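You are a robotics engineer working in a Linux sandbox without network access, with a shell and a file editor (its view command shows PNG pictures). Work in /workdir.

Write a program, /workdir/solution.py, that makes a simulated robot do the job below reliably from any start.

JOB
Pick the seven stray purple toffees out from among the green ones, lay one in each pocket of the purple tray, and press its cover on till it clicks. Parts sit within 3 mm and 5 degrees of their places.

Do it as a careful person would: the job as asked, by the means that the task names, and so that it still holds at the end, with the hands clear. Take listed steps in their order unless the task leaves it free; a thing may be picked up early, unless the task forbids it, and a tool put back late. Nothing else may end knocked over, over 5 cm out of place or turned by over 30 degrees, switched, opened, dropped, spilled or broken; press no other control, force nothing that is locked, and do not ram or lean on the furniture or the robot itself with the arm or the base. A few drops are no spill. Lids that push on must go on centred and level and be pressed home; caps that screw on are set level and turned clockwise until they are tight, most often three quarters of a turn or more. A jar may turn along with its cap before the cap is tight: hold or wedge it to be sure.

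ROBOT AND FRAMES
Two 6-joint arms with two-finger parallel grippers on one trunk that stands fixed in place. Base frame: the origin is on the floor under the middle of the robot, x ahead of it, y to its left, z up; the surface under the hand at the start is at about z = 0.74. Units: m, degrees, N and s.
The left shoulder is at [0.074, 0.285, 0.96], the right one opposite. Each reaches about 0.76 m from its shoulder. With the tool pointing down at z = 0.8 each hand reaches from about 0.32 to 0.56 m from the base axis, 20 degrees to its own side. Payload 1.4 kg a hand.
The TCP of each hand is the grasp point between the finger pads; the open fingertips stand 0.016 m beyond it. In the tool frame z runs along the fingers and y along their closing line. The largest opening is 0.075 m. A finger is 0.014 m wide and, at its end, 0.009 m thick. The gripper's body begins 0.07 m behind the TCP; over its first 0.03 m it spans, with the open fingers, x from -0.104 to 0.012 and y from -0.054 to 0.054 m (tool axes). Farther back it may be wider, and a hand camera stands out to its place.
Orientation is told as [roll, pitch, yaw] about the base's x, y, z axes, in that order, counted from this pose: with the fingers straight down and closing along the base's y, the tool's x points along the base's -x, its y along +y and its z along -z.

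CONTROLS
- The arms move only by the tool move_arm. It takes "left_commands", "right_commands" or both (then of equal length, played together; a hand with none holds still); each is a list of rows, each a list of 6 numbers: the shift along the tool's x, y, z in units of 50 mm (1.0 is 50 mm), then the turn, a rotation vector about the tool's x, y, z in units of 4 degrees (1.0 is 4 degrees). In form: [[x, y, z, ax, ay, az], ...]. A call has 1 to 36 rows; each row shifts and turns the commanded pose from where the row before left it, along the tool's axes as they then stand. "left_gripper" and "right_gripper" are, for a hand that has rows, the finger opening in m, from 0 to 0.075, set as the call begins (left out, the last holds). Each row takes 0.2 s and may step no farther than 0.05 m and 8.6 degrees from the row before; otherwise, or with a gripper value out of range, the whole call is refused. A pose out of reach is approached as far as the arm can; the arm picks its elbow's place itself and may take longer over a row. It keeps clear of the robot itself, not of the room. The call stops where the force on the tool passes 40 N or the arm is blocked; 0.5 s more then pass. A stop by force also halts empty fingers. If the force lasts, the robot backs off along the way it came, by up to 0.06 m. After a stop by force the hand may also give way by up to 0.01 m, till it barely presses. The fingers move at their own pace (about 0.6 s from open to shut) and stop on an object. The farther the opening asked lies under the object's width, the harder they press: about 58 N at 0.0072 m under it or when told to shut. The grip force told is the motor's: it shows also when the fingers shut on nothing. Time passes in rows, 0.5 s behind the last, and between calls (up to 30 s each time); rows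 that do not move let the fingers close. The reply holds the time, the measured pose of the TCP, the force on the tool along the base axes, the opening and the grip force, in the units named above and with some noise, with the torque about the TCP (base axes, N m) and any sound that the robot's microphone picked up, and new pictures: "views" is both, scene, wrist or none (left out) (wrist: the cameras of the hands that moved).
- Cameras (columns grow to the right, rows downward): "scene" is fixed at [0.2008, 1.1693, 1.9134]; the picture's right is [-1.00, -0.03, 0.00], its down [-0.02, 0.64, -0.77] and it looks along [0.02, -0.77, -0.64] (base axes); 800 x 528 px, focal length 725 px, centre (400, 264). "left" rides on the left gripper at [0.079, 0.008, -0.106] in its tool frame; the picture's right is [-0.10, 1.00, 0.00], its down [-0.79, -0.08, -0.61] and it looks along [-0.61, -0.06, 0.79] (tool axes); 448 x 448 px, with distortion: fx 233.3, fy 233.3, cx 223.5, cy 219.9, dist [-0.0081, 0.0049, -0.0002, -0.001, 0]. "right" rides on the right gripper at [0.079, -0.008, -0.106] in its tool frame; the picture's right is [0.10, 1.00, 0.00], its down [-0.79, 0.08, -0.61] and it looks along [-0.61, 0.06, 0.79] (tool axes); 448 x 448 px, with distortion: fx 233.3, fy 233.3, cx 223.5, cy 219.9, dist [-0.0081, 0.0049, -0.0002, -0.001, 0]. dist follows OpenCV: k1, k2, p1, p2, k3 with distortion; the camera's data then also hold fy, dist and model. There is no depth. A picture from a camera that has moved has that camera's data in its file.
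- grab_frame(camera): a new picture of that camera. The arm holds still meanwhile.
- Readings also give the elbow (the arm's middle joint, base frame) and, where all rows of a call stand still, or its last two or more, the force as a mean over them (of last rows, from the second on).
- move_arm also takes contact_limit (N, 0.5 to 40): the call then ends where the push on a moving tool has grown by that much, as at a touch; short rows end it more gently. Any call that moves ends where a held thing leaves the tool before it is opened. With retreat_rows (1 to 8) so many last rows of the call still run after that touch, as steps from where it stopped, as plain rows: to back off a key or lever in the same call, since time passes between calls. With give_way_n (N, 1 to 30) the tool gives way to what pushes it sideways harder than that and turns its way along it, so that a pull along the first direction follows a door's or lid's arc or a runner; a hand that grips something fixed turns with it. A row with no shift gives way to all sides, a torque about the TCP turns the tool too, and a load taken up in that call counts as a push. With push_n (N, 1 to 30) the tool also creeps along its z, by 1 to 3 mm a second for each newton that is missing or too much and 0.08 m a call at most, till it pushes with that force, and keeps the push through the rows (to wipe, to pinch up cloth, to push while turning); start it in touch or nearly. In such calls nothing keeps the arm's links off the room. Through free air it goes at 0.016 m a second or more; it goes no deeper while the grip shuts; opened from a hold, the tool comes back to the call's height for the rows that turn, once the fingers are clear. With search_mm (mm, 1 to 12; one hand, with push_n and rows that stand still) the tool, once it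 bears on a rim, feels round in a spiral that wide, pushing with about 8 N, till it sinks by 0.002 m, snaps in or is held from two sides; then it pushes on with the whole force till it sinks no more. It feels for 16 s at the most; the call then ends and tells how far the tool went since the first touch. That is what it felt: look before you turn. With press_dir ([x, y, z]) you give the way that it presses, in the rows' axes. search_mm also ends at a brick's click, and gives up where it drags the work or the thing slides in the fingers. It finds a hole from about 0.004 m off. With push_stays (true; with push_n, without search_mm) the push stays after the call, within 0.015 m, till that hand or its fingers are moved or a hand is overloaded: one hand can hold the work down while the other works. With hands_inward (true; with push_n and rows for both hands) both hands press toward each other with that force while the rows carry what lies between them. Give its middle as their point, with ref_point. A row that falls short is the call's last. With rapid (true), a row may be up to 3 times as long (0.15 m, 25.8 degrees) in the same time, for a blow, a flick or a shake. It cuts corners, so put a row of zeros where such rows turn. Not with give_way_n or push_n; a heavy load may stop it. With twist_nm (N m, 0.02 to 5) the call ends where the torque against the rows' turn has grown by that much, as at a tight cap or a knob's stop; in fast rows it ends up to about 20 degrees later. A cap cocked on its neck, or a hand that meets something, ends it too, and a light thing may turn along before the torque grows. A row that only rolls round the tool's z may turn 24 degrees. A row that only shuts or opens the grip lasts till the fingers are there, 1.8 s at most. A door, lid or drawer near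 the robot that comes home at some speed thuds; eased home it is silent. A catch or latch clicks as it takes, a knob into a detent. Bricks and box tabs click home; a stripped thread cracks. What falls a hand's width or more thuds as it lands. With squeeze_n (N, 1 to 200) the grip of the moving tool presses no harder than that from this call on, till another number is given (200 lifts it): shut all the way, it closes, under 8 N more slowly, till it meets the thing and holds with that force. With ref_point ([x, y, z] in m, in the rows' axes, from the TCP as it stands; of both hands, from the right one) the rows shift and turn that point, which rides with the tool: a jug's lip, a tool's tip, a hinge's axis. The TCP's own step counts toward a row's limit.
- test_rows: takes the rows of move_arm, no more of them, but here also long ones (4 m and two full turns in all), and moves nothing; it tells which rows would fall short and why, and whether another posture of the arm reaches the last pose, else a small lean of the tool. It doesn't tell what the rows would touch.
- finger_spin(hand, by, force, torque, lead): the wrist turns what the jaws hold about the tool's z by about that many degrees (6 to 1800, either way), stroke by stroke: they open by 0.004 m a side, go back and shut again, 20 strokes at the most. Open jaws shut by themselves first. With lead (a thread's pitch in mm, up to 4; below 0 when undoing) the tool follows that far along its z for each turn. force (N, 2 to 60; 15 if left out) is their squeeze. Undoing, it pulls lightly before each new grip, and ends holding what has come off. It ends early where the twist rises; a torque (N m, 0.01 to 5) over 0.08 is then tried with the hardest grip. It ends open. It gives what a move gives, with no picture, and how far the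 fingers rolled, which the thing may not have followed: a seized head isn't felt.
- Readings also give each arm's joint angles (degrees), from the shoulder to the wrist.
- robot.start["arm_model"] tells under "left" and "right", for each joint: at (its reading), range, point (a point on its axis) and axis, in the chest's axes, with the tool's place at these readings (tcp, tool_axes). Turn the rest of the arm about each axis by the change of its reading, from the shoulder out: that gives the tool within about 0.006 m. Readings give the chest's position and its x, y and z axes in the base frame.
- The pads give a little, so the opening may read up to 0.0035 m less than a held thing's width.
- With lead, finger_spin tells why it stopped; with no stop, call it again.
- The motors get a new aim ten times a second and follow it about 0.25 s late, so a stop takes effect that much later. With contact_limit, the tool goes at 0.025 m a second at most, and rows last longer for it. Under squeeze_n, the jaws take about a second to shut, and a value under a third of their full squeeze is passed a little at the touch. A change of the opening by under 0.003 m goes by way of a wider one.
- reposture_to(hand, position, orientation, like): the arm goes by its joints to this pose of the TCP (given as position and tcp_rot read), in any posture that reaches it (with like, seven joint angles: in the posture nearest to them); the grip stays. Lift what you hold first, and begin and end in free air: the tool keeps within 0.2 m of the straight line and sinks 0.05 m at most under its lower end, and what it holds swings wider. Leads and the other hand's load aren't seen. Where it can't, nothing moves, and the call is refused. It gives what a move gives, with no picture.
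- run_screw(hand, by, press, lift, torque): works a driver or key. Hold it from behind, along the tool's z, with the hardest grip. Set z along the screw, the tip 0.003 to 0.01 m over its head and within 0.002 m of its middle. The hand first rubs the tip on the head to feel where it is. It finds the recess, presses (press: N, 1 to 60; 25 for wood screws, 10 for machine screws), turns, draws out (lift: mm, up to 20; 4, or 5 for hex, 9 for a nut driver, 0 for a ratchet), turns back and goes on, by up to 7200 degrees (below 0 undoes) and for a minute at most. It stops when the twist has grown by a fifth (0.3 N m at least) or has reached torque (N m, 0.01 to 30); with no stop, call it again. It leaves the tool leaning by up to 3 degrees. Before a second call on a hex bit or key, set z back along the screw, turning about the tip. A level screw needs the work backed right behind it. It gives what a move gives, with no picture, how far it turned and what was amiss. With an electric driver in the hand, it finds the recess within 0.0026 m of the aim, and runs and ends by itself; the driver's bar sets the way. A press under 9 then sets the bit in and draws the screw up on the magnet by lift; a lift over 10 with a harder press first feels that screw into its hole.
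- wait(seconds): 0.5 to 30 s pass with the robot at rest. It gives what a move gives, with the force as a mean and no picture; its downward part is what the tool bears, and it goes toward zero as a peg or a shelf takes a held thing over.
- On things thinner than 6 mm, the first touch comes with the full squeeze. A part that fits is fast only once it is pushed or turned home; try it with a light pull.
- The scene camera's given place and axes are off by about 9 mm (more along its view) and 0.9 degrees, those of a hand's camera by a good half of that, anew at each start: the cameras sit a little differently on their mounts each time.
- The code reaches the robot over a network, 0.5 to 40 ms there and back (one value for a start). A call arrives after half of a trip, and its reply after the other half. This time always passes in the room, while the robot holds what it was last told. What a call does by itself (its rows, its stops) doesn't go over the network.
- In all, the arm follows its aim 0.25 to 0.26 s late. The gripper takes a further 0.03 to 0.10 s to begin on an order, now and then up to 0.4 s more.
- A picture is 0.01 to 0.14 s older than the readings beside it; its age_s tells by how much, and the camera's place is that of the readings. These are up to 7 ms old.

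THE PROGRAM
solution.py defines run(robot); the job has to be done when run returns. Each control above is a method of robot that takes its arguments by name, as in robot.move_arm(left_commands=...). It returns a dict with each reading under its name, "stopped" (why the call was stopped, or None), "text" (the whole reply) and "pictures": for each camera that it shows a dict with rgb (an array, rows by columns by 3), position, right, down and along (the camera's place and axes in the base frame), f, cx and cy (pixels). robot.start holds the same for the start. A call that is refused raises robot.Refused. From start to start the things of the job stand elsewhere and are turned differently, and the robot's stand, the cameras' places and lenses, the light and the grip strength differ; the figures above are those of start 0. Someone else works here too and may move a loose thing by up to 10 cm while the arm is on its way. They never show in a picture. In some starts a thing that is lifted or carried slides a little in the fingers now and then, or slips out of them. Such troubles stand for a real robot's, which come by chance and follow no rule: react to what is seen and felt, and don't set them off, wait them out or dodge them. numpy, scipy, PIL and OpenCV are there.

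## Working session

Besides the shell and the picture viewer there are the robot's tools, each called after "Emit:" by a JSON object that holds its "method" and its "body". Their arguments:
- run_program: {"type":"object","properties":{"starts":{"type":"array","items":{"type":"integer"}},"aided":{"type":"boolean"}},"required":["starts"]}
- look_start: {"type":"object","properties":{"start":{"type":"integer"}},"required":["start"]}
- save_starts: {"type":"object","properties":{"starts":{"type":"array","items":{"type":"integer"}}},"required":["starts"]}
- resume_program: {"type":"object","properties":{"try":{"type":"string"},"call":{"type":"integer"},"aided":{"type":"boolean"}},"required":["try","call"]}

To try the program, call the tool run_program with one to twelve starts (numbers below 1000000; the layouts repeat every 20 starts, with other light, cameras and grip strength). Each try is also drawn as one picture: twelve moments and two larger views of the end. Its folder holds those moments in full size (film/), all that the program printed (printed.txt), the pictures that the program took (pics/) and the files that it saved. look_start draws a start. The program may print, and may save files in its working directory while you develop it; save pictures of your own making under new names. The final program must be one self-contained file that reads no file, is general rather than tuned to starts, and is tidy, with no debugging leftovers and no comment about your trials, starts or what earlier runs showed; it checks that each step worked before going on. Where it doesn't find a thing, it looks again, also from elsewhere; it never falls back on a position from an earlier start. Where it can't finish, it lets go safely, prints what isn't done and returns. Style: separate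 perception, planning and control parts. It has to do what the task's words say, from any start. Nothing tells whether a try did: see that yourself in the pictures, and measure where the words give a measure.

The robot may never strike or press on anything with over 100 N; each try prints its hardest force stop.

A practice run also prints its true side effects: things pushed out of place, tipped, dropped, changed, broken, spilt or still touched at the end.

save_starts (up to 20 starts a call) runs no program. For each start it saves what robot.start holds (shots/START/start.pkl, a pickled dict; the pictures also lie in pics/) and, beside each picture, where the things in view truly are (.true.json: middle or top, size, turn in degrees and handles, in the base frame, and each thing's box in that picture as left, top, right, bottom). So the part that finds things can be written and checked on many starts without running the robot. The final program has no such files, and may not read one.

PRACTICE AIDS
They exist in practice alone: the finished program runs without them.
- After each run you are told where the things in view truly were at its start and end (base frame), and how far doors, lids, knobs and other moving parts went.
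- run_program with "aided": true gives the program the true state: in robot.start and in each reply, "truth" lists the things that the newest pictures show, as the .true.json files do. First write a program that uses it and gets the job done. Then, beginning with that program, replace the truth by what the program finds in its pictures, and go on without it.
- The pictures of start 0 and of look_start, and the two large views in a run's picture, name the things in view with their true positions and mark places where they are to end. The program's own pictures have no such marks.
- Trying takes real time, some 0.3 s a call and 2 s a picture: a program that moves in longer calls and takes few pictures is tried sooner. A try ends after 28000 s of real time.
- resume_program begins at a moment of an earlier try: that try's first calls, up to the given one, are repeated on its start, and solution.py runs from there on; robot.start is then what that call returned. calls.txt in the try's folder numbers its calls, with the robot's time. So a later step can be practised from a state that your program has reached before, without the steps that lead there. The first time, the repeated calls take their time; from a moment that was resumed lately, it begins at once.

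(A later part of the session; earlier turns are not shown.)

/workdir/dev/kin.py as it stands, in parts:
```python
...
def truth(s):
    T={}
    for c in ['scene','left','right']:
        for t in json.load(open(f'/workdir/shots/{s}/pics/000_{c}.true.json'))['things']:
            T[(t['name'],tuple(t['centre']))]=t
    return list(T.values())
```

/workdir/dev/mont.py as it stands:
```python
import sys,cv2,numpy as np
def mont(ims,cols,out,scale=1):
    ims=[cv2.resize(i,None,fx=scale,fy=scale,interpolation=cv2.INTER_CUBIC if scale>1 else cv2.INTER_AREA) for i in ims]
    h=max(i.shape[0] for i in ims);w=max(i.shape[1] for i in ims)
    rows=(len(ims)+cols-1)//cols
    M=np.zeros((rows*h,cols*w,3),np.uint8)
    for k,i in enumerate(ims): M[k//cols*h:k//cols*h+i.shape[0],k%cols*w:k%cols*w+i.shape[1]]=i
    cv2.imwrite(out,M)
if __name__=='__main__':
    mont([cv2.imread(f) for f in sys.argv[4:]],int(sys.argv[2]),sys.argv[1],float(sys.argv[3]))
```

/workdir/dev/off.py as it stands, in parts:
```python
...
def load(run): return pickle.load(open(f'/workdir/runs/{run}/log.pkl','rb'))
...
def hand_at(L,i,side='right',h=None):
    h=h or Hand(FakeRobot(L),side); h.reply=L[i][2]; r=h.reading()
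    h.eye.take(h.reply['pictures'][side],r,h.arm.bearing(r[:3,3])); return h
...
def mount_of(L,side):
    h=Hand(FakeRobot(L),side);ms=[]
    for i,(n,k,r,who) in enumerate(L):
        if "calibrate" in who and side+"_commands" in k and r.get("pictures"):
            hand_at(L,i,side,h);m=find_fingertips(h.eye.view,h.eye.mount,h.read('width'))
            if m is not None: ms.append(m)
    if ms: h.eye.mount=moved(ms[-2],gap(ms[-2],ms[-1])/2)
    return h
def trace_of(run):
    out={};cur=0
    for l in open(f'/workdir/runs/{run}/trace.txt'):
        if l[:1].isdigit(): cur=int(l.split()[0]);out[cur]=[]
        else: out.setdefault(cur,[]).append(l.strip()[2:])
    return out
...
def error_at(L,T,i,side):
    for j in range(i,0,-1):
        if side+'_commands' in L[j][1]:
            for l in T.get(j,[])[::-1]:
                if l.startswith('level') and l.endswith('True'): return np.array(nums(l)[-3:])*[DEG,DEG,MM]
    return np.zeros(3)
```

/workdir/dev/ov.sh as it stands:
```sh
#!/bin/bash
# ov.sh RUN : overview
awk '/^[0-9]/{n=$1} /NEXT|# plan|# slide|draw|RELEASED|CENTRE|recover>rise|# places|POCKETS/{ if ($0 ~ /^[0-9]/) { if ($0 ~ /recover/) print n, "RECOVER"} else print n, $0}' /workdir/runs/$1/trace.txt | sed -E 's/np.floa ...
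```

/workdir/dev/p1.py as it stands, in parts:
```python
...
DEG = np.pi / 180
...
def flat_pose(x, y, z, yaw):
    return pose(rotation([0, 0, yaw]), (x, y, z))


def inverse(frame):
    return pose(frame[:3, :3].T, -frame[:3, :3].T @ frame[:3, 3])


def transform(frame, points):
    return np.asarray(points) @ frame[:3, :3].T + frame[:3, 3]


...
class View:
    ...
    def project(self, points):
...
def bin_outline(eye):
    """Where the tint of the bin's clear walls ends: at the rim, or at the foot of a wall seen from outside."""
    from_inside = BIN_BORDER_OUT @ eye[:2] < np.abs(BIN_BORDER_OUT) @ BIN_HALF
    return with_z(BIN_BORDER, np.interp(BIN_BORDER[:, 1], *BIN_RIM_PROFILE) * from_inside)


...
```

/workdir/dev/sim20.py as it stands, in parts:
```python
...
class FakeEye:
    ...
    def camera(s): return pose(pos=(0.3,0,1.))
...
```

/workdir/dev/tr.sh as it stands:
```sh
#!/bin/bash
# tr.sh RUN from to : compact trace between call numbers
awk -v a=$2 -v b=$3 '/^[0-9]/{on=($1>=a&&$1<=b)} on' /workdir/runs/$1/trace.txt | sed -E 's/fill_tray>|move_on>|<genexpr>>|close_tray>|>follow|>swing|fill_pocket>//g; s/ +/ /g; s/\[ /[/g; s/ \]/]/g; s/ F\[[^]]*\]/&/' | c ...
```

```bash
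cd /workdir; dev/tr.sh 020_start7 426 510 170 | grep -v "level match_tray" | head -150
```

```text
426 541.6 persist>centre_toffees>centre_toffee>rise r [0.3075, -0.572, 0.8355] [-0.8, 6.3, 24.2] F[0.4, -0.5, -1.4] w0.0349 g0.0 
 # CENTRE 3
430 545.2 persist>centre_toffees>centre_toffee r [0.3245, -0.6139, 0.8217] [-2.3, 6.0, 23.7] F[-1.4, 2.2, -0.5] w0.037 g0.1 
 # seated [1.25 0.5 -0.75] 0.72
 # OFFSET 3 [-0.25 -0.99 0.]
432 547.5 persist>centre_toffees>centre_toffee>go r [0.3264, -0.6146, 0.7908] [-2.4, 6.4, 23.1] F[-0.7, -0.3, 0.6] w0.037 g0.0 
433 548.2 persist>centre_toffees>centre_toffee>go r [0.3264, -0.6146, 0.7907] [-2.3, 6.4, 23.1] F[-0.2, 0.4, 0.0] w0.037 g0.1 
 # seated [-0.25 -0.25 -0.75] 0.72
 # OFFSET 3 [-0.5 -1.24 -0.75]
 # steer [3.34 3.66 -9.76 0.26 -0.07 -0.12]
435 550.3 persist>centre_toffees>centre_toffee>steer>nudge r [0.3297, -0.6117, 0.781] [-2.4, 6.4, 23.0] F[0.1, 1.4, 0.4] w0.037 g0.0 
436 551.0 persist>centre_toffees>centre_toffee>steer>nudge r [0.3297, -0.6117, 0.781] [-2.4, 6.4, 23.0] F[0.1, 0.4, 0.8] w0.037 g0.1 
 # seated [0. 0.25 0.75] 0.72
 # OFFSET 3 [-0.5 -0.99 0.]
 # steer [-0.08 0.7 -0.21 0.36 -0.11 0.68]
 # seated [0. 0. 0.] 0.72
 # OFFSET 3 [-0.5 -0.99 0.]
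 # steer [-0.08 0.69 -7.22 0.37 -0.11 0.68]
438 553.2 persist>centre_toffees>centre_toffee>steer>nudge r [0.3287, -0.6104, 0.7741] [-1.8, 6.6, 23.4] F[-0.6, -0.6, 1.0] w0.037 g0.1 
 # seated [0.25 0. -0.75] 0.71
 # OFFSET 3 [-0.25 -0.99 -0.75]
 # steer [1.08 -0.4 -0.29 -0.12 -0.53 -0.34]
440 556.3 persist>centre_toffees>centre_toffee>grip r [0.3284, -0.611, 0.7732] [-1.9, 6.6, 23.5] F[-1.7, -0.4, 0.9] w0.0308 g5.3 
 # seated [-1. -0.25 0.] 0.69
 # OFFSET 3 [-1.25 -1.23 -0.75]
 # steer [1.63 -0.64 0.54 -0. 0. 0.75]
442 558.1 persist>centre_toffees>centre_toffee>steer>nudge r [0.329, -0.6111, 0.7735] [-1.9, 6.6, 24.1] F[-0.2, 0.7, 1.6] w0.0308 g5.2 
 # seated [0.25 0. 0.75] 0.69
 # OFFSET 3 [-1. -1.23 0.]
 # steer [1.53 -0.41 0.48 0. 0. -0.]
444 559.9 persist>centre_toffees>centre_toffee>steer>nudge r [0.329, -0.6109, 0.7736] [-1.8, 6.6, 24.1] F[-1.0, -0.1, 0.2] w0.0308 g5.1 
 # seated [0. 0. 0.] 0.7
 # OFFSET 3 [-1. -1.23 -0.]
 # steer [1.53 -0.41 0.53 0. 0. -0.]
446 561.7 persist>centre_toffees>centre_toffee>steer>nudge r [0.3295, -0.611, 0.7738] [-1.9, 6.6, 24.1] F[-2.5, 0.3, -0.2] w0.0308 g5.1 
 # seated [0.25 0.5 0.] 0.69
 # OFFSET 3 [-0.75 -0.73 -0.]
 # steer [0.97 -0.39 0.26 0. 0. 0.]
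448 564.1 persist>centre_toffees>centre_toffee>grip r [0.3315, -0.6124, 0.7733] [-2.1, 6.4, 24.3] F[0.3, -0.3, 0.3] w0.0346 g0.0 
 # seated [1. 0. 0.] 0.72
 # OFFSET 3 [0.25 -0.73 -0.]
449 565.9 persist>centre_toffees>centre_toffee>rise r [0.3312, -0.6109, 0.8357] [-1.5, 6.7, 24.4] F[-0.5, -1.1, -0.8] w0.0346 g0.1 
 # CENTRE 4
452 568.9 persist>centre_toffees>centre_toffee r [0.3495, -0.4804, 0.8182] [-2.4, 6.4, 24.3] F[1.1, -0.7, 0.0] w0.0368 g0.1 
 # seated [0. 0. 0.75] 0.61
 # OFFSET 4 [-1.76 2.03 1.5]
454 571.0 persist>centre_toffees>centre_toffee>go r [0.3462, -0.4787, 0.7874] [-2.9, 5.9, 24.4] F[0.3, 0.0, -0.2] w0.0368 g0.0 
 # seated [0.5 -0.25 -3.] 0.62
 # OFFSET 4 [-2.26 2.27 -1.5]
 # steer [1.68 3.96 -8.03 0.64 0.12 -2.43]
456 573.0 persist>centre_toffees>centre_toffee>steer>nudge r [0.3467, -0.4744, 0.7782] [-2.2, 6.1, 22.1] F[-1.5, 0.1, 0.2] w0.0368 g0.0 
457 573.8 persist>centre_toffees>centre_toffee>steer>nudge r [0.3467, -0.4744, 0.7782] [-2.2, 6.1, 22.1] F[-2.3, 0.6, 0.6] w0.0368 g0.1 
 # seated [0. 0.75 7.5] 0.56
458 575.4 persist>recover>rise r [0.3473, -0.4739, 0.8355] [-2.0, 6.3, 22.1] F[-0.9, 1.2, -0.6] w0.0368 g0.1 
 # CENTRE 2
461 578.2 persist>centre_toffees>centre_toffee r [0.3055, -0.5664, 0.8203] [-2.0, 6.5, 22.8] F[-1.0, 0.2, 0.1] w0.0368 g0.1 
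 # seated [0.75 0.25 0.75] 0.8
 # OFFSET 2 [0.57 1.53 0.75]
463 580.5 persist>centre_toffees>centre_toffee>go r [0.3104, -0.5725, 0.7893] [-2.3, 6.5, 23.7] F[1.1, 0.9, 0.6] w0.0368 g0.0 
 # seated [-1. 0. 0.] 0.79
 # OFFSET 2 [-0.43 1.52 0.75]
 # steer [1.53 0.36 -9.03 0.84 -0.02 0.59]
465 582.5 persist>centre_toffees>centre_toffee>steer>nudge r [0.3109, -0.574, 0.7814] [-2.1, 6.2, 24.1] F[-0.5, 0.5, 1.0] w0.0368 g0.0 
 # seated [0. 0. -0.75] 0.78
 # OFFSET 2 [-0.43 1.52 -0.]
 # steer [0.97 2.19 -1.36 0.55 0.11 -0.51]
467 584.2 persist>centre_toffees>centre_toffee>steer>nudge r [0.3111, -0.5728, 0.7789] [-1.7, 6.5, 24.3] F[-0.5, 0.9, 0.4] w0.0368 g0.1 
 # seated [0.25 -0.25 0.] 0.78
 # OFFSET 2 [-0.18 1.27 -0.]
 # steer [1.17 1.54 1.25 0.26 -0.25 -0.5]
 # seated [0. 0. 0.] 0.78
 # OFFSET 2 [-0.18 1.27 -0.]
 # steer [1.17 1.56 -5.74 0.24 -0.25 -0.5]
469 586.1 persist>centre_toffees>centre_toffee>steer>nudge r [0.3113, -0.5717, 0.7739] [-1.3, 6.2, 23.7] F[0.0, 0.4, 0.9] w0.0368 g0.2 
 # seated [0. 0. -0.75] 0.77
 # OFFSET 2 [-0.18 1.27 -0.75]
 # steer [0.61 0.37 -0.7 -0.22 -0.25 -0.7]
471 589.3 persist>centre_toffees>centre_toffee>grip r [0.3117, -0.5718, 0.7737] [-1.2, 6.2, 23.7] F[0.0, -0.3, 0.3] w0.0302 g3.2 
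 # seated [-0.25 0. 0.75] 0.78
 # OFFSET 2 [-0.43 1.27 -0.]
 # steer [-0.99 -0.91 -0.44 -0. 0. 0.]
473 591.2 persist>centre_toffees>centre_toffee>steer>nudge r [0.3117, -0.5722, 0.7735] [-1.2, 6.2, 23.7] F[-0.8, 0.5, 1.3] w0.0302 g2.6 
 # seated [0. 0. 0.] 0.78
 # OFFSET 2 [-0.43 1.27 -0.]
 # steer [-0.99 -0.91 -0.43 0. 0. 0.]
475 593.2 persist>centre_toffees>centre_toffee>steer>nudge r [0.3115, -0.5727, 0.7734] [-1.3, 6.2, 23.6] F[-1.1, -0.5, 1.4] w0.0302 g3.0 
 # seated [0. 0. 0.] 0.79
 # OFFSET 2 [-0.43 1.27 -0.]
 # steer [-0.99 -0.91 -0.48 0. -0. 0.]
477 594.8 persist>centre_toffees>centre_toffee>steer>nudge r [0.311, -0.5729, 0.7734] [-1.3, 6.2, 23.6] F[1.0, 0.9, 1.3] w0.0302 g2.5 
 # seated [0. 0. 0.] 0.78
 # OFFSET 2 [-0.43 1.27 -0.]
 # steer [-0.99 -0.91 -0.46 0. -0. 0.]
479 596.5 persist>centre_toffees>centre_toffee>steer>nudge r [0.3107, -0.5736, 0.7734] [-1.3, 6.2, 23.6] F[0.7, -0.3, 2.0] w0.0302 g2.9 
 # seated [0.5 -0.75 -0.75] 0.78
 # OFFSET 2 [0.07 0.52 -0.75]
 # steer [-0.5 -0.14 -0.48 0. -0. 0.75]
481 598.9 persist>centre_toffees>centre_toffee>grip r [0.3105, -0.5734, 0.7732] [-1.2, 6.2, 23.6] F[0.5, -0.2, 0.2] w0.0348 g0.0 
 # seated [0. 0. 0.] 0.77
 # OFFSET 2 [0.07 0.52 -0.75]
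482 600.5 persist>centre_toffees>centre_toffee>rise r [0.308, -0.5721, 0.8362] [-0.7, 6.4, 23.6] F[-0.9, 0.4, -1.8] w0.0348 g0.2 
 # CENTRE 4
485 603.4 persist>centre_toffees>centre_toffee r [0.3481, -0.4828, 0.8178] [-1.9, 6.3, 21.7] F[2.1, -2.1, -0.1] w0.037 g0.0 
486 604.1 persist>centre_toffees>centre_toffee r [0.3475, -0.4826, 0.8179] [-1.9, 6.4, 21.6] F[1.3, -1.1, -0.6] w0.037 g0.1 
 # seated [-0.5 0. 0.75] 0.62
 # OFFSET 4 [-1.76 2.26 -0.75]
488 606.3 persist>centre_toffees>centre_toffee>go r [0.3463, -0.4789, 0.7879] [-2.5, 5.8, 22.1] F[0.3, -0.5, -0.2] w0.037 g0.0 
489 607.1 persist>centre_toffees>centre_toffee>go r [0.3463, -0.4789, 0.7879] [-2.5, 5.8, 22.1] F[0.6, 0.4, 1.3] w0.037 g0.0 
 # seated [0.25 0. 0.] 0.61
 # OFFSET 4 [-2.01 2.26 -0.75]
 # steer [1.71 3.87 -8.97 0.25 0.06 0.74]
491 609.1 persist>centre_toffees>centre_toffee>steer>nudge r [0.3474, -0.4743, 0.7786] [-2.3, 6.0, 22.9] F[-0.8, 0.9, 0.4] w0.037 g0.1 
 # seated [0. 0.25 1.5] 0.59
 # OFFSET 4 [-2.02 2.01 0.75]
 # steer [0.47 -0.64 0.64 0.15 -0.2 1.49]
 # seated [0. 0. 0.] 0.59
 # OFFSET 4 [-2.02 2.01 0.75]
 # steer [0.47 -0.65 -6.36 0.15 -0.2 1.49]
493 611.2 persist>centre_toffees>centre_toffee>steer>nudge r [0.3484, -0.475, 0.7733] [-2.7, 5.5, 24.0] F[-0.6, -0.7, 0.5] w0.037 g0.2 
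 # seated [0. 0. 0.75] 0.57
494 613.0 persist>recover>rise r [0.3468, -0.4735, 0.8354] [-2.2, 6.0, 24.3] F[-0.2, -0.5, 0.3] w0.037 g0.0 
 # CENTRE 4
497 615.2 persist>centre_toffees>centre_toffee r [0.3473, -0.4768, 0.8196] [-2.5, 5.8, 24.0] F[-0.8, 0.5, 0.7] w0.037 g0.1 
498 615.9 persist>centre_toffees>centre_toffee r [0.3473, -0.4768, 0.8196] [-2.5, 5.8, 24.0] F[-0.4, 0.4, 0.4] w0.037 g0.1 
 # seated [0. 0. 0.75] 0.64
 # OFFSET 4 [-2.02 2.01 1.5]
500 618.3 persist>centre_toffees>centre_toffee>go r [0.3461, -0.477, 0.7857] [-2.7, 5.9, 24.5] F[3.8, -2.3, -0.9] w0.037 g0.0 
501 619.0 persist>centre_toffees>centre_toffee>go r [0.3445, -0.4776, 0.7854] [-2.6, 5.9, 24.2] F[1.0, 0.2, -0.4] w0.037 g0.1 
502 619.7 persist>centre_toffees>centre_toffee>go r [0.3446, -0.4776, 0.7854] [-2.6, 5.9, 24.2] F[0.4, 0.2, 0.2] w0.037 g0.0 
 # seated [0. -0.25 -3.] 0.6
 # OFFSET 4 [-2.02 2.26 -1.5]
 # steer [2.65 1.41 -6.17 0.4 -0.05 -2.36]
504 621.6 persist>centre_toffees>centre_toffee>steer>nudge r [0.3453, -0.4771, 0.7796] [-2.1, 6.0, 22.6] F[-1.9, 0.8, -0.4] w0.037 g0.0 
 # seated [0. 0. 0.] 0.57
505 623.2 persist>recover>rise r [0.3471, -0.4771, 0.8353] [-2.1, 6.1, 22.4] F[-0.7, -0.6, -1.6] w0.037 g0.1 
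508 627.5 persist>locate_cover>look_at r [0.4979, -0.2995, 0.9038] [-2.6, -11.5, -0.1] F[-1.9, 0.4, 0.2] w0.0042 g0.0 
 # cover [595.96 -401.28 735.68] [1.04 0.61] 76.66 0.88
510 630.5 persist>take_cover r [0.5925, -0.406, 0.8286] [-1.9, -18.7, -13.2] F[-1.8, 0.7, 0.6] w0.0341 g0.0 
 # cover [602.65 -399.44 741.19] [2.19 0.45] 76.7 0.79
 # steer [7.52 5.43 -8.48 2.04 -0.27 0.49]
```

```bash
cd /workdir; python3 - <<'E'
import sys; sys.path.insert(0,'dev')
from off import *
L=load('020_start7')
print({k:v for k,v in L[42][2].items() if 'reach' in k})
print({k:v for k,v in L[46][2].items() if 'reach' in k})
print(L[42][2]['right_joint angles'], L[41][2]['right_joint angles'])
E
grep -c "out of reach" runs/020_*/trace.txt; dev/ov.sh 020_start17 150 | head -60; cat runs/020_start17/printed.txt
```

```text
{'right hand out of reach, approached as far as the arm can': "row 12 (row 12: the arm would meet the robot's body; short by 0.003 m and 7.0 degrees)"}
{'right hand out of reach, approached as far as the arm can': "row 1 (row 1: the arm would meet the robot's body; short by 0.007 m and 6.0 degrees)"}
[-5.3, -4.9, 0.0, 143.7, 38.7, 88.2, -6.0] [12.8, -12.1, 0.0, 149.9, 38.0, 83.5, -62.3]
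runs/020_start0/trace.txt:0
runs/020_start13/trace.txt:0
runs/020_start17/trace.txt:0
runs/020_start3/trace.txt:0
runs/020_start7/trace.txt:15
runs/020_start8/trace.txt:2
15 POCKETS [0, 1, 2, 3, 5, 6] [] [4]
17 POCKETS [0, 1, 2, 3, 4, 5, 6] [] []
20 tray draw [40.75 -4.5 ]
41 POCKETS [0, 1, 2, 3, 5, 6] [] [4]
43 POCKETS [0, 1, 2, 3, 4, 5, 6] [] []
52 bin draw right [42.17 -1.74]
65 NEXT [232.34 -30.89 750.86] 165.74 0
68 plan right 69 16 cost 15.7 grip 9.3 w 0.038 lean 8 tilt -9 wall 5.2 nb 3.4
99 RELEASED 4
100 NEXT [316.15 -81.84 751.6 ] 94.68 0
103 plan right 57 16 cost 25.5 grip 19.2 w 0.035500000000000004 lean 8 tilt 14 wall 4.8 nb -0.1
103 NEXT [317.13 58.37 751.71] 132.26 0
105 plan right 63 16 cost 9.5 grip 3.2 w 0.042 lean 8 tilt 0 wall 77.8 nb 8.6
145 RELEASED 5
146 NEXT [399.53 -5.34 749.67] 0.49 0
149 plan right 82 16 cost 14.4 grip 8.5 w 0.038 lean -5 tilt 14 wall 6.0 nb 3.3
190 RELEASED 6
191 NEXT [232.58 130.93 754.41] 169.62 0
195 plan right 49 16 None
195 NEXT [385.07 100.37 749.64] 7.2 0
197 plan right 44 16 None
197 NEXT [321. 156.5 750.48] 165.57 0
199 plan right 13 16 None
199 NEXT [305.03 -85.23 751.6 ] 95.2 1
201 plan right 32 24 None
212 places [(13, [70, -85], 75), (11, [35, 90], 135), (12, [70, -85], 120), (12, [70, -85], 30)]
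214 plan left 80 48 cost 24.6 grip 12.2 w 0.038 lean -10 tilt 14 wall 3.4 nb 4.8
230 RECOVER
238 POCKETS [0, 1, 2, 3] [4, 5, 6] []
240 NEXT [279.14 -299.47 768.41] 83.86 0
242 plan right 98 16 cost 2.7 grip 1.4 w 0.042 lean -15 tilt 0 wall 6.5 nb 7.1
259 RECOVER
263 POCKETS [0, 1, 2, 3] [4, 5, 6] []
265 NEXT [283.97 -259.43 767.82] 82.16 0
267 plan right 98 16 cost 2.6 grip 1.4 w 0.042 lean -15 tilt 0 wall 6.6 nb 6.5
285 RECOVER
288 POCKETS [0, 1, 2, 3] [4, 5, 6] []
290 NEXT [279.17 -300.26 767.17] 85.03 1
292 plan right 98 24 cost 7.3 grip 3.2 w 0.042 lean -5 tilt 0 wall 6.8 nb 9.6
305 RECOVER
309 POCKETS [0, 1, 2, 3] [4, 5, 6] []
311 NEXT [284.29 -257.38 767.04] 82.09 1
313 plan right 98 24 cost 9.6 grip 5.5 w 0.042 lean -5 tilt 0 wall 6.2 nb 4.3
326 RECOVER
329 POCKETS [0, 1, 2, 3] [4, 5, 6] []
331 NEXT [275.75 -221.19 748.24] 171.25 0
333 plan right 36 16 cost 23.2 grip 16.9 w 0.038 lean -10 tilt 0 wall 0.6 nb -0.8
333 NEXT [275.75 -221.19 748.24] 171.25 1
335 plan right 0 24 None
343 places [(10, [70, -85], 75), (16, [70, -85], 120), (14, [70, -85], 30), (19, [30, 90], 135)]
352 POCKETS [0, 1, 2, 3] [4, 5, 6] []
354 NEXT [242.86 112.66 752.3 ] 169.92 1
357 plan right 49 24 None
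364 places [(10, [70, -85], 75), (16, [70, -85], 120), (14, [35, 90], 135), (14, [70, -85], 30)]
366 plan left 45 48 cost 17.0 grip 6.6 w 0.042 lean -0 tilt 9 wall 5.8 nb 2.9
400 NEXT [228.4 -41.94 752. ] 162.91 0
407 plan right 70 16 cost 11.2 grip 6.2 w 0.042 lean -15 tilt -5 wall 4.8 nb 3.0
445 RELEASED 0
446 NEXT [276.51 -304.96 772.32] 82.97 2
449 plan right 98 24 cost 21.2 grip 20.4 w 0.042 lean -15 tilt 0 wall 7.3 nb 9.3
Trying again: a toffee is gone
Trying again: the grip missed
Trying again: the grip missed
Trying again: the grip missed
Trying again: the grip missed
Trying again: a toffee is gone
Trying again: the grip missed
Trying again: the grip missed
Not done: 3 pockets lack a toffee, and the cover is off.
```

```bash
cd /workdir; dev/ov.sh 020_start3 150 | head -70; cat runs/020_start3/printed.txt
```

```text
10 POCKETS [0, 1, 2, 3, 4, 5, 6] [] []
12 tray draw [42.03 -1.4 ]
32 POCKETS [0, 1, 2, 3, 4, 5, 6] [] []
37 NEXT [253.06 -108.24 749.67] 167.91 0
39 plan right 67 16 cost 14.6 grip 8.8 w 0.042 lean 8 tilt -5 wall 4.0 nb 3.9
72 RELEASED 6
73 NEXT [344.36 -159.31 748.35] 96.67 0
76 plan right 62 16 cost 25.2 grip 19.4 w 0.035500000000000004 lean 8 tilt 14 wall 5.2 nb -0.5
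76 NEXT [255.68 50.37 749.9 ] 172.67 0
78 plan right 48 16 cost 13.5 grip 7.6 w 0.042 lean -0 tilt -9 wall 7.2 nb 2.3
113 RELEASED 5
114 NEXT [328.6 -21.58 747.61] 134.55 0
118 plan right 58 16 cost 9.2 grip 3.2 w 0.042 lean 8 tilt 0 wall 77.0 nb 5.8
145 RELEASED 4
146 NEXT [430. -71.46 746.43] 3.62 0
151 plan right 82 16 cost 24.5 grip 19.0 w 0.038 lean -15 tilt -14 wall 2.5 nb 0.4
151 NEXT [350.2 102.74 745.55] 168.82 0
153 plan right 8 16 None
153 NEXT [411.73 40.62 744.42] 9.72 0
156 plan right 16 16 None
156 NEXT [339.26 -191.02 748.35] 96.98 1
158 plan right 40 24 None
172 places []
179 places []
181 slide right [-14. 14.]
194 NEXT [436.8 -67.02 746.43] 3.23 1
197 plan right 79 24 cost 27.3 grip 21.8 w 0.038 lean -15 tilt -14 wall 1.7 nb -0.5
203 places []
209 places []
212 slide right [-14. -7.]
226 NEXT [350.02 101.2 745.55] 168.67 1
229 plan right 8 24 None
235 places []
241 places []
243 slide right [14. 0.]
256 NEXT [411.31 43.41 744.42] 9.31 1
260 plan right 17 24 None
266 places []
274 places []
278 slide right [-14. 0.]
293 NEXT [322.37 -178.5 747.89] 97.29 2
297 plan right 2 24 None
303 places []
310 places []
313 slide right [-14. 7.]
326 NEXT [431.23 -79.3 743.28] 3.98 2
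330 plan right 84 24 None
336 places []
343 places []
346 slide right [-7. -7.]
362 NEXT [370.83 87.33 749.38] 168.33 2
366 plan right 13 24 None
373 places []
380 places []
382 slide right [-14. 0.]
396 NEXT [401.08 77.44 750.69] 8.65 2
400 plan right 56 24 None
407 places []
413 places []
415 slide right [14. 0.]
429 NEXT [419.92 42.02 754.04] 8.23 2
434 plan right 55 24 None
440 places []
446 places []
449 slide right [-7. -7.]
465 NEXT [313.82 -133.85 748.18] 97.88 3
469 slide right [-7. 7.]
483 NEXT [419.36 -94.79 748.64] 3.19 3
487 slide right [7. 7.]
504 NEXT [352.05 92.86 752.93] 168.36 3
Trying again: the grip missed
Trying again: the grip missed
Trying again: the grip missed
Trying again: the grip missed
Trying again: the grip missed
Trying again: the fingers met something
Trying again: the fingers met something
Trying again: the grip missed
Not done: 3 pockets lack a toffee, and the cover is off.
```

```bash
cd /workdir; awk '/^[0-9]/{n=$1; s=$4} /level match_bin/{print n, s, $0}' runs/020_start3/trace.txt | sed -E 's/ +/ /g' | head -64; python3 - <<'E'
import sys; sys.path.insert(0,'dev')
from kin import truth
for t in truth(3):
    if 'bin' in t['name'] or 'purple' in t['name']: print(t['name'],t['centre'],t['yaw'])
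E
```

```text
35 r # level match_bin 5 [345.48 -41.68 740. ] -90.03 91 136 [-2.18 -4.57 -3.22] True
35 r # level match_bin 5 [345.4 -41.85 740. ] -90.03 91 136 [-2.2 -4.51 -3.11] True
39 r # level match_bin 5 [347.6 -42.14 740. ] -90.15 74 136 [-2.56 -4.71 -2.69] True
39 r # level match_bin 5 [347.6 -42.14 740. ] -90.15 74 136 [-2.56 -4.71 -2.7 ] True
76 r # level match_bin 5 [348.93 -31.94 740. ] -90.02 42 136 [-2.28 -5.01 -2.83] True
76 r # level match_bin 5 [348.8 -31.94 740. ] -90.02 42 136 [-2.27 -5.01 -2.93] True
78 r # level match_bin 5 [341.35 -46.16 740. ] -90.12 36 136 [-2.46 -5.08 -3.9 ] True
78 r # level match_bin 5 [341.39 -46.22 740. ] -90.11 36 136 [-2.48 -5.08 -3.96] True
118 r # level match_bin 5 [342.99 -37.59 740. ] -89.82 36 136 [-2.38 -5.26 -3.9 ] True
118 r # level match_bin 4 [343.16 -38.05 740. ] -89.76 36 136 [-2.49 -5.19 -3.93] True
151 r # level match_bin 4 [346.76 -23.66 740. ] -90.54 40 136 [-1.79 -5.45 -6.63] True
151 r # level match_bin 4 [346.78 -23.26 740. ] -90.63 40 136 [-1.79 -5.71 -6.99] True
153 r # level match_bin 3 [340.88 -40.66 740. ] -89.44 37 136 [-3.01 -4.56 -2.28] True
153 r # level match_bin 3 [341.76 -41.16 740. ] -89.33 37 136 [-3.32 -4.49 -2.51] True
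156 r # level match_bin 3 [342.07 -73.98 740. ] -89.79 32 136 [-2.73 -4.58 -0.14] True
156 r # level match_bin 3 [341.87 -73.84 740. ] -89.84 32 136 [-2.65 -4.58 -0.13] True
158 r # level match_bin 4 [351.91 -31.47 740. ] -90.12 46 136 [-2.59 -5.16 -2.34] True
158 r # level match_bin 4 [352.53 -31.5 740. ] -90.07 46 136 [-2.66 -5.38 -2.65] True
172 l # level match_bin 4 [342.13 -21.49 740. ] -85.91 72 136 [ 2.37 -0.65 -2.42] True
172 l # level match_bin 4 [342.54 -21.12 740. ] -85.93 72 136 [ 2.49 -0.7 -2.51] True
179 r # level match_bin 3 [344.3 -35.95 740. ] -90.04 66 136 [-2.48 -4.94 -4.07] True
179 r # level match_bin 3 [344.25 -35.97 740. ] -90.04 66 136 [-2.47 -4.92 -4.07] True
181 r # level match_bin 4 [350.12 -33.04 740. ] -90.14 37 136 [-2.49 -5.23 -3.66] True
181 r # level match_bin 4 [350.18 -33.03 740. ] -90.15 37 136 [-2.51 -5.26 -3.71] True
197 r # level match_bin 4 [344.53 -26.36 740. ] -90.55 45 136 [-2.27 -5.61 -2.57] True
197 r # level match_bin 4 [344.57 -26.27 740. ] -90.57 45 136 [-2.27 -5.66 -2.61] True
203 l # level match_bin 4 [341.84 -21.29 740. ] -85.89 70 136 [ 2.34 -0.67 -2.86] True
203 l # level match_bin 4 [341.78 -21.32 740. ] -85.89 70 136 [ 2.33 -0.66 -2.84] True
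209 r # level match_bin 4 [344.62 -36.82 740. ] -89.97 65 136 [-2.43 -5.14 -4.06] True
209 r # level match_bin 4 [344.58 -36.87 740. ] -89.97 65 136 [-2.43 -5.12 -4.06] True
212 r # level match_bin 4 [346.33 -25.3 740. ] -90.69 41 136 [-1.82 -5.55 -5.82] True
212 r # level match_bin 4 [346.26 -24.79 740. ] -90.78 41 136 [-1.73 -5.67 -6.08] True
229 r # level match_bin 3 [340.07 -40.31 740. ] -89.33 37 136 [-2.94 -4.62 -1.71] True
229 r # level match_bin 3 [341.2 -40.87 740. ] -89.18 37 136 [-3.3 -4.54 -1.92] True
235 l # level match_bin 4 [341.66 -21.35 740. ] -86.02 71 136 [ 2.44 -0.7 -3.06] True
235 l # level match_bin 4 [341.69 -21.32 740. ] -86.02 71 136 [ 2.45 -0.7 -3.07] True
241 r # level match_bin 4 [345.22 -35.94 740. ] -89.98 70 136 [-2.48 -4.99 -3.7 ] True
241 r # level match_bin 4 [345.2 -35.88 740. ] -89.98 70 136 [-2.46 -5. -3.72] True
243 r # level match_bin 3 [340.41 -37.88 740. ] -89.76 30 136 [-2.75 -4.64 0.32] True
243 r # level match_bin 3 [340.76 -37.87 740. ] -89.73 30 136 [-2.82 -4.63 0.4 ] True
260 r # level match_bin 3 [342.03 -73.34 740. ] -90.09 33 136 [-2.48 -4.67 -0.68] True
260 r # level match_bin 2 [341.62 -72.85 740. ] -90.21 33 136 [-2.25 -4.53 -0.46] True
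266 l # level match_bin 4 [341.81 -21.19 740. ] -85.93 70 136 [ 2.32 -0.65 -2.95] True
266 l # level match_bin 4 [341.77 -21.22 740. ] -85.93 70 136 [ 2.31 -0.65 -2.94] True
274 r # level match_bin 5 [345.86 -34.55 740. ] -89.88 74 136 [-2.34 -4.96 -3.59] True
274 r # level match_bin 4 [345.74 -34.66 740. ] -89.88 74 136 [-2.35 -4.9 -3.55] True
278 r # level match_bin 3 [340.91 -68.68 740. ] -89.91 34 136 [-2.28 -4.56 -1.05] True
278 r # level match_bin 3 [340.84 -68.62 740. ] -89.92 34 136 [-2.24 -4.53 -1.02] True
297 r # level match_bin 4 [359.46 -32.76 740. ] -90.04 43 136 [-2.54 -4.97 -2.41] True
297 r # level match_bin 4 [350.61 -32.65 740. ] -90.05 49 136 [-2.45 -5.09 -3.23] True
303 l # level match_bin 4 [342.27 -20.9 740. ] -85.98 72 136 [ 2.53 -0.64 -2.91] True
303 l # level match_bin 4 [342.35 -20.83 740. ] -85.98 72 136 [ 2.55 -0.65 -2.93] True
310 r # level match_bin 4 [344.77 -35.77 740. ] -89.92 67 136 [-2.46 -5.02 -3.97] True
310 r # level match_bin 4 [344.71 -35.79 740. ] -89.92 67 136 [-2.45 -5. -3.97] True
313 r # level match_bin 4 [349.46 -34.34 740. ] -90.09 46 136 [-2.46 -5.18 -3.85] True
313 r # level match_bin 4 [349.43 -34.34 740. ] -90.09 46 136 [-2.45 -5.18 -3.83] True
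330 r # level match_bin 4 [346.36 -25.21 740. ] -90.7 41 136 [-1.82 -5.44 -5.93] True
330 r # level match_bin 4 [346.25 -24.87 740. ] -90.76 42 136 [-1.74 -5.48 -6.16] True
336 l # level match_bin 4 [341.5 -22. 740. ] -85.92 70 136 [ 2.29 -0.63 -2.98] True
336 l # level match_bin 4 [341.42 -22.08 740. ] -85.92 70 136 [ 2.27 -0.62 -2.96] True
343 r # level match_bin 3 [344.34 -36.36 740. ] -89.99 68 136 [-2.19 -5.08 -3.94] True
343 r # level match_bin 3 [344.33 -36.42 740. ] -89.99 68 136 [-2.2 -5.07 -3.93] True
346 r # level match_bin 4 [346.12 -25.85 740. ] -90.56 42 136 [-1.96 -5.7 -5.78] True
346 r # level match_bin 4 [346.16 -25.58 740. ] -90.61 42 136 [-1.96 -5.83 -5.95] True
purple toffee [0.252, 0.051, 0.752] 175.0
purple toffee [0.255, -0.096, 0.752] 171.0
purple toffee [0.344, 0.096, 0.752] -8.0
purple toffee [0.334, -0.004, 0.752] 137.0
purple toffee [0.346, -0.141, 0.752] -80.0
purple toffee [0.413, 0.055, 0.752] 12.0
purple toffee [0.435, -0.057, 0.752] -174.0
low sweet bin [0.344, -0.024, 0.765] -87.0
```

```bash
cd /workdir; cat dev/show.py; python3 - <<'E'
import sys; sys.path.insert(0,'dev')
from off import *
sol.dbg=lambda *a:print(*a)
run='020_start3'
L=load(run);T=trace_of(run);h=mount_of(L,'right')
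ims=[]
for i,b in ((156,flat_pose(.342,-.074,.74,-89.8*DEG)),(156,flat_pose(.342,-.035,.74,-89.8*DEG)),(151,flat_pose(.3468,-.0233,.74,-90.6*DEG))):
    hand_at(L,i,'right',h); h.eye.error=error_at(L,T,i,'right')
    v=h.eye.view; im=np.clip(v.rgb*170,0,255).astype('uint8'); t=np.clip(128+v.tint*1500,0,255).astype('uint8'); t=np.dstack([t]*3)
    pts=v.project(transform(inverse(h.eye.camera())@b,bin_outline((inverse(b)@h.eye.camera())[:3,3])))
    for a in (im,t):
        a=cv2.resize(a,None,fx=1.4,fy=1.4)
        for p in pts: cv2.circle(a,(int(p[0]*1.4),int(p[1]*1.4)),1,(255,0,0),-1)
        ims.append(a)
cv2.imwrite('tmp/a.png',np.vstack([np.hstack(ims[0::2]),np.hstack(ims[1::2])])[...,::-1])
E
```

```text
import sys,pickle,cv2,numpy as np
from mont import mont
run=sys.argv[1];ids=[int(a) for a in sys.argv[2].split(',')];cols=int(sys.argv[3]);sc=float(sys.argv[4])
box=[int(a) for a in sys.argv[5].split(',')] if len(sys.argv)>5 else [0,0,448,448]
L=pickle.load(open(f'/workdir/runs/{run}/log.pkl','rb'));ims=[]
for i in ids:
    for c,p in L[i][2].get('pictures',{}).items():
        im=((p['rgb'][box[1]:box[3],box[0]:box[2],::-1]/255.)**.7*255).astype('uint8');im=cv2.resize(im,None,fx=sc,fy=sc,interpolation=cv2.INTER_CUBIC if sc>1 else cv2.INTER_AREA)
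        cv2.putText(im,str(i),(3,16),0,.6,(0,255,255),2);ims.append(im)
mont(ims,cols,'/workdir/tmp/a.png')
```

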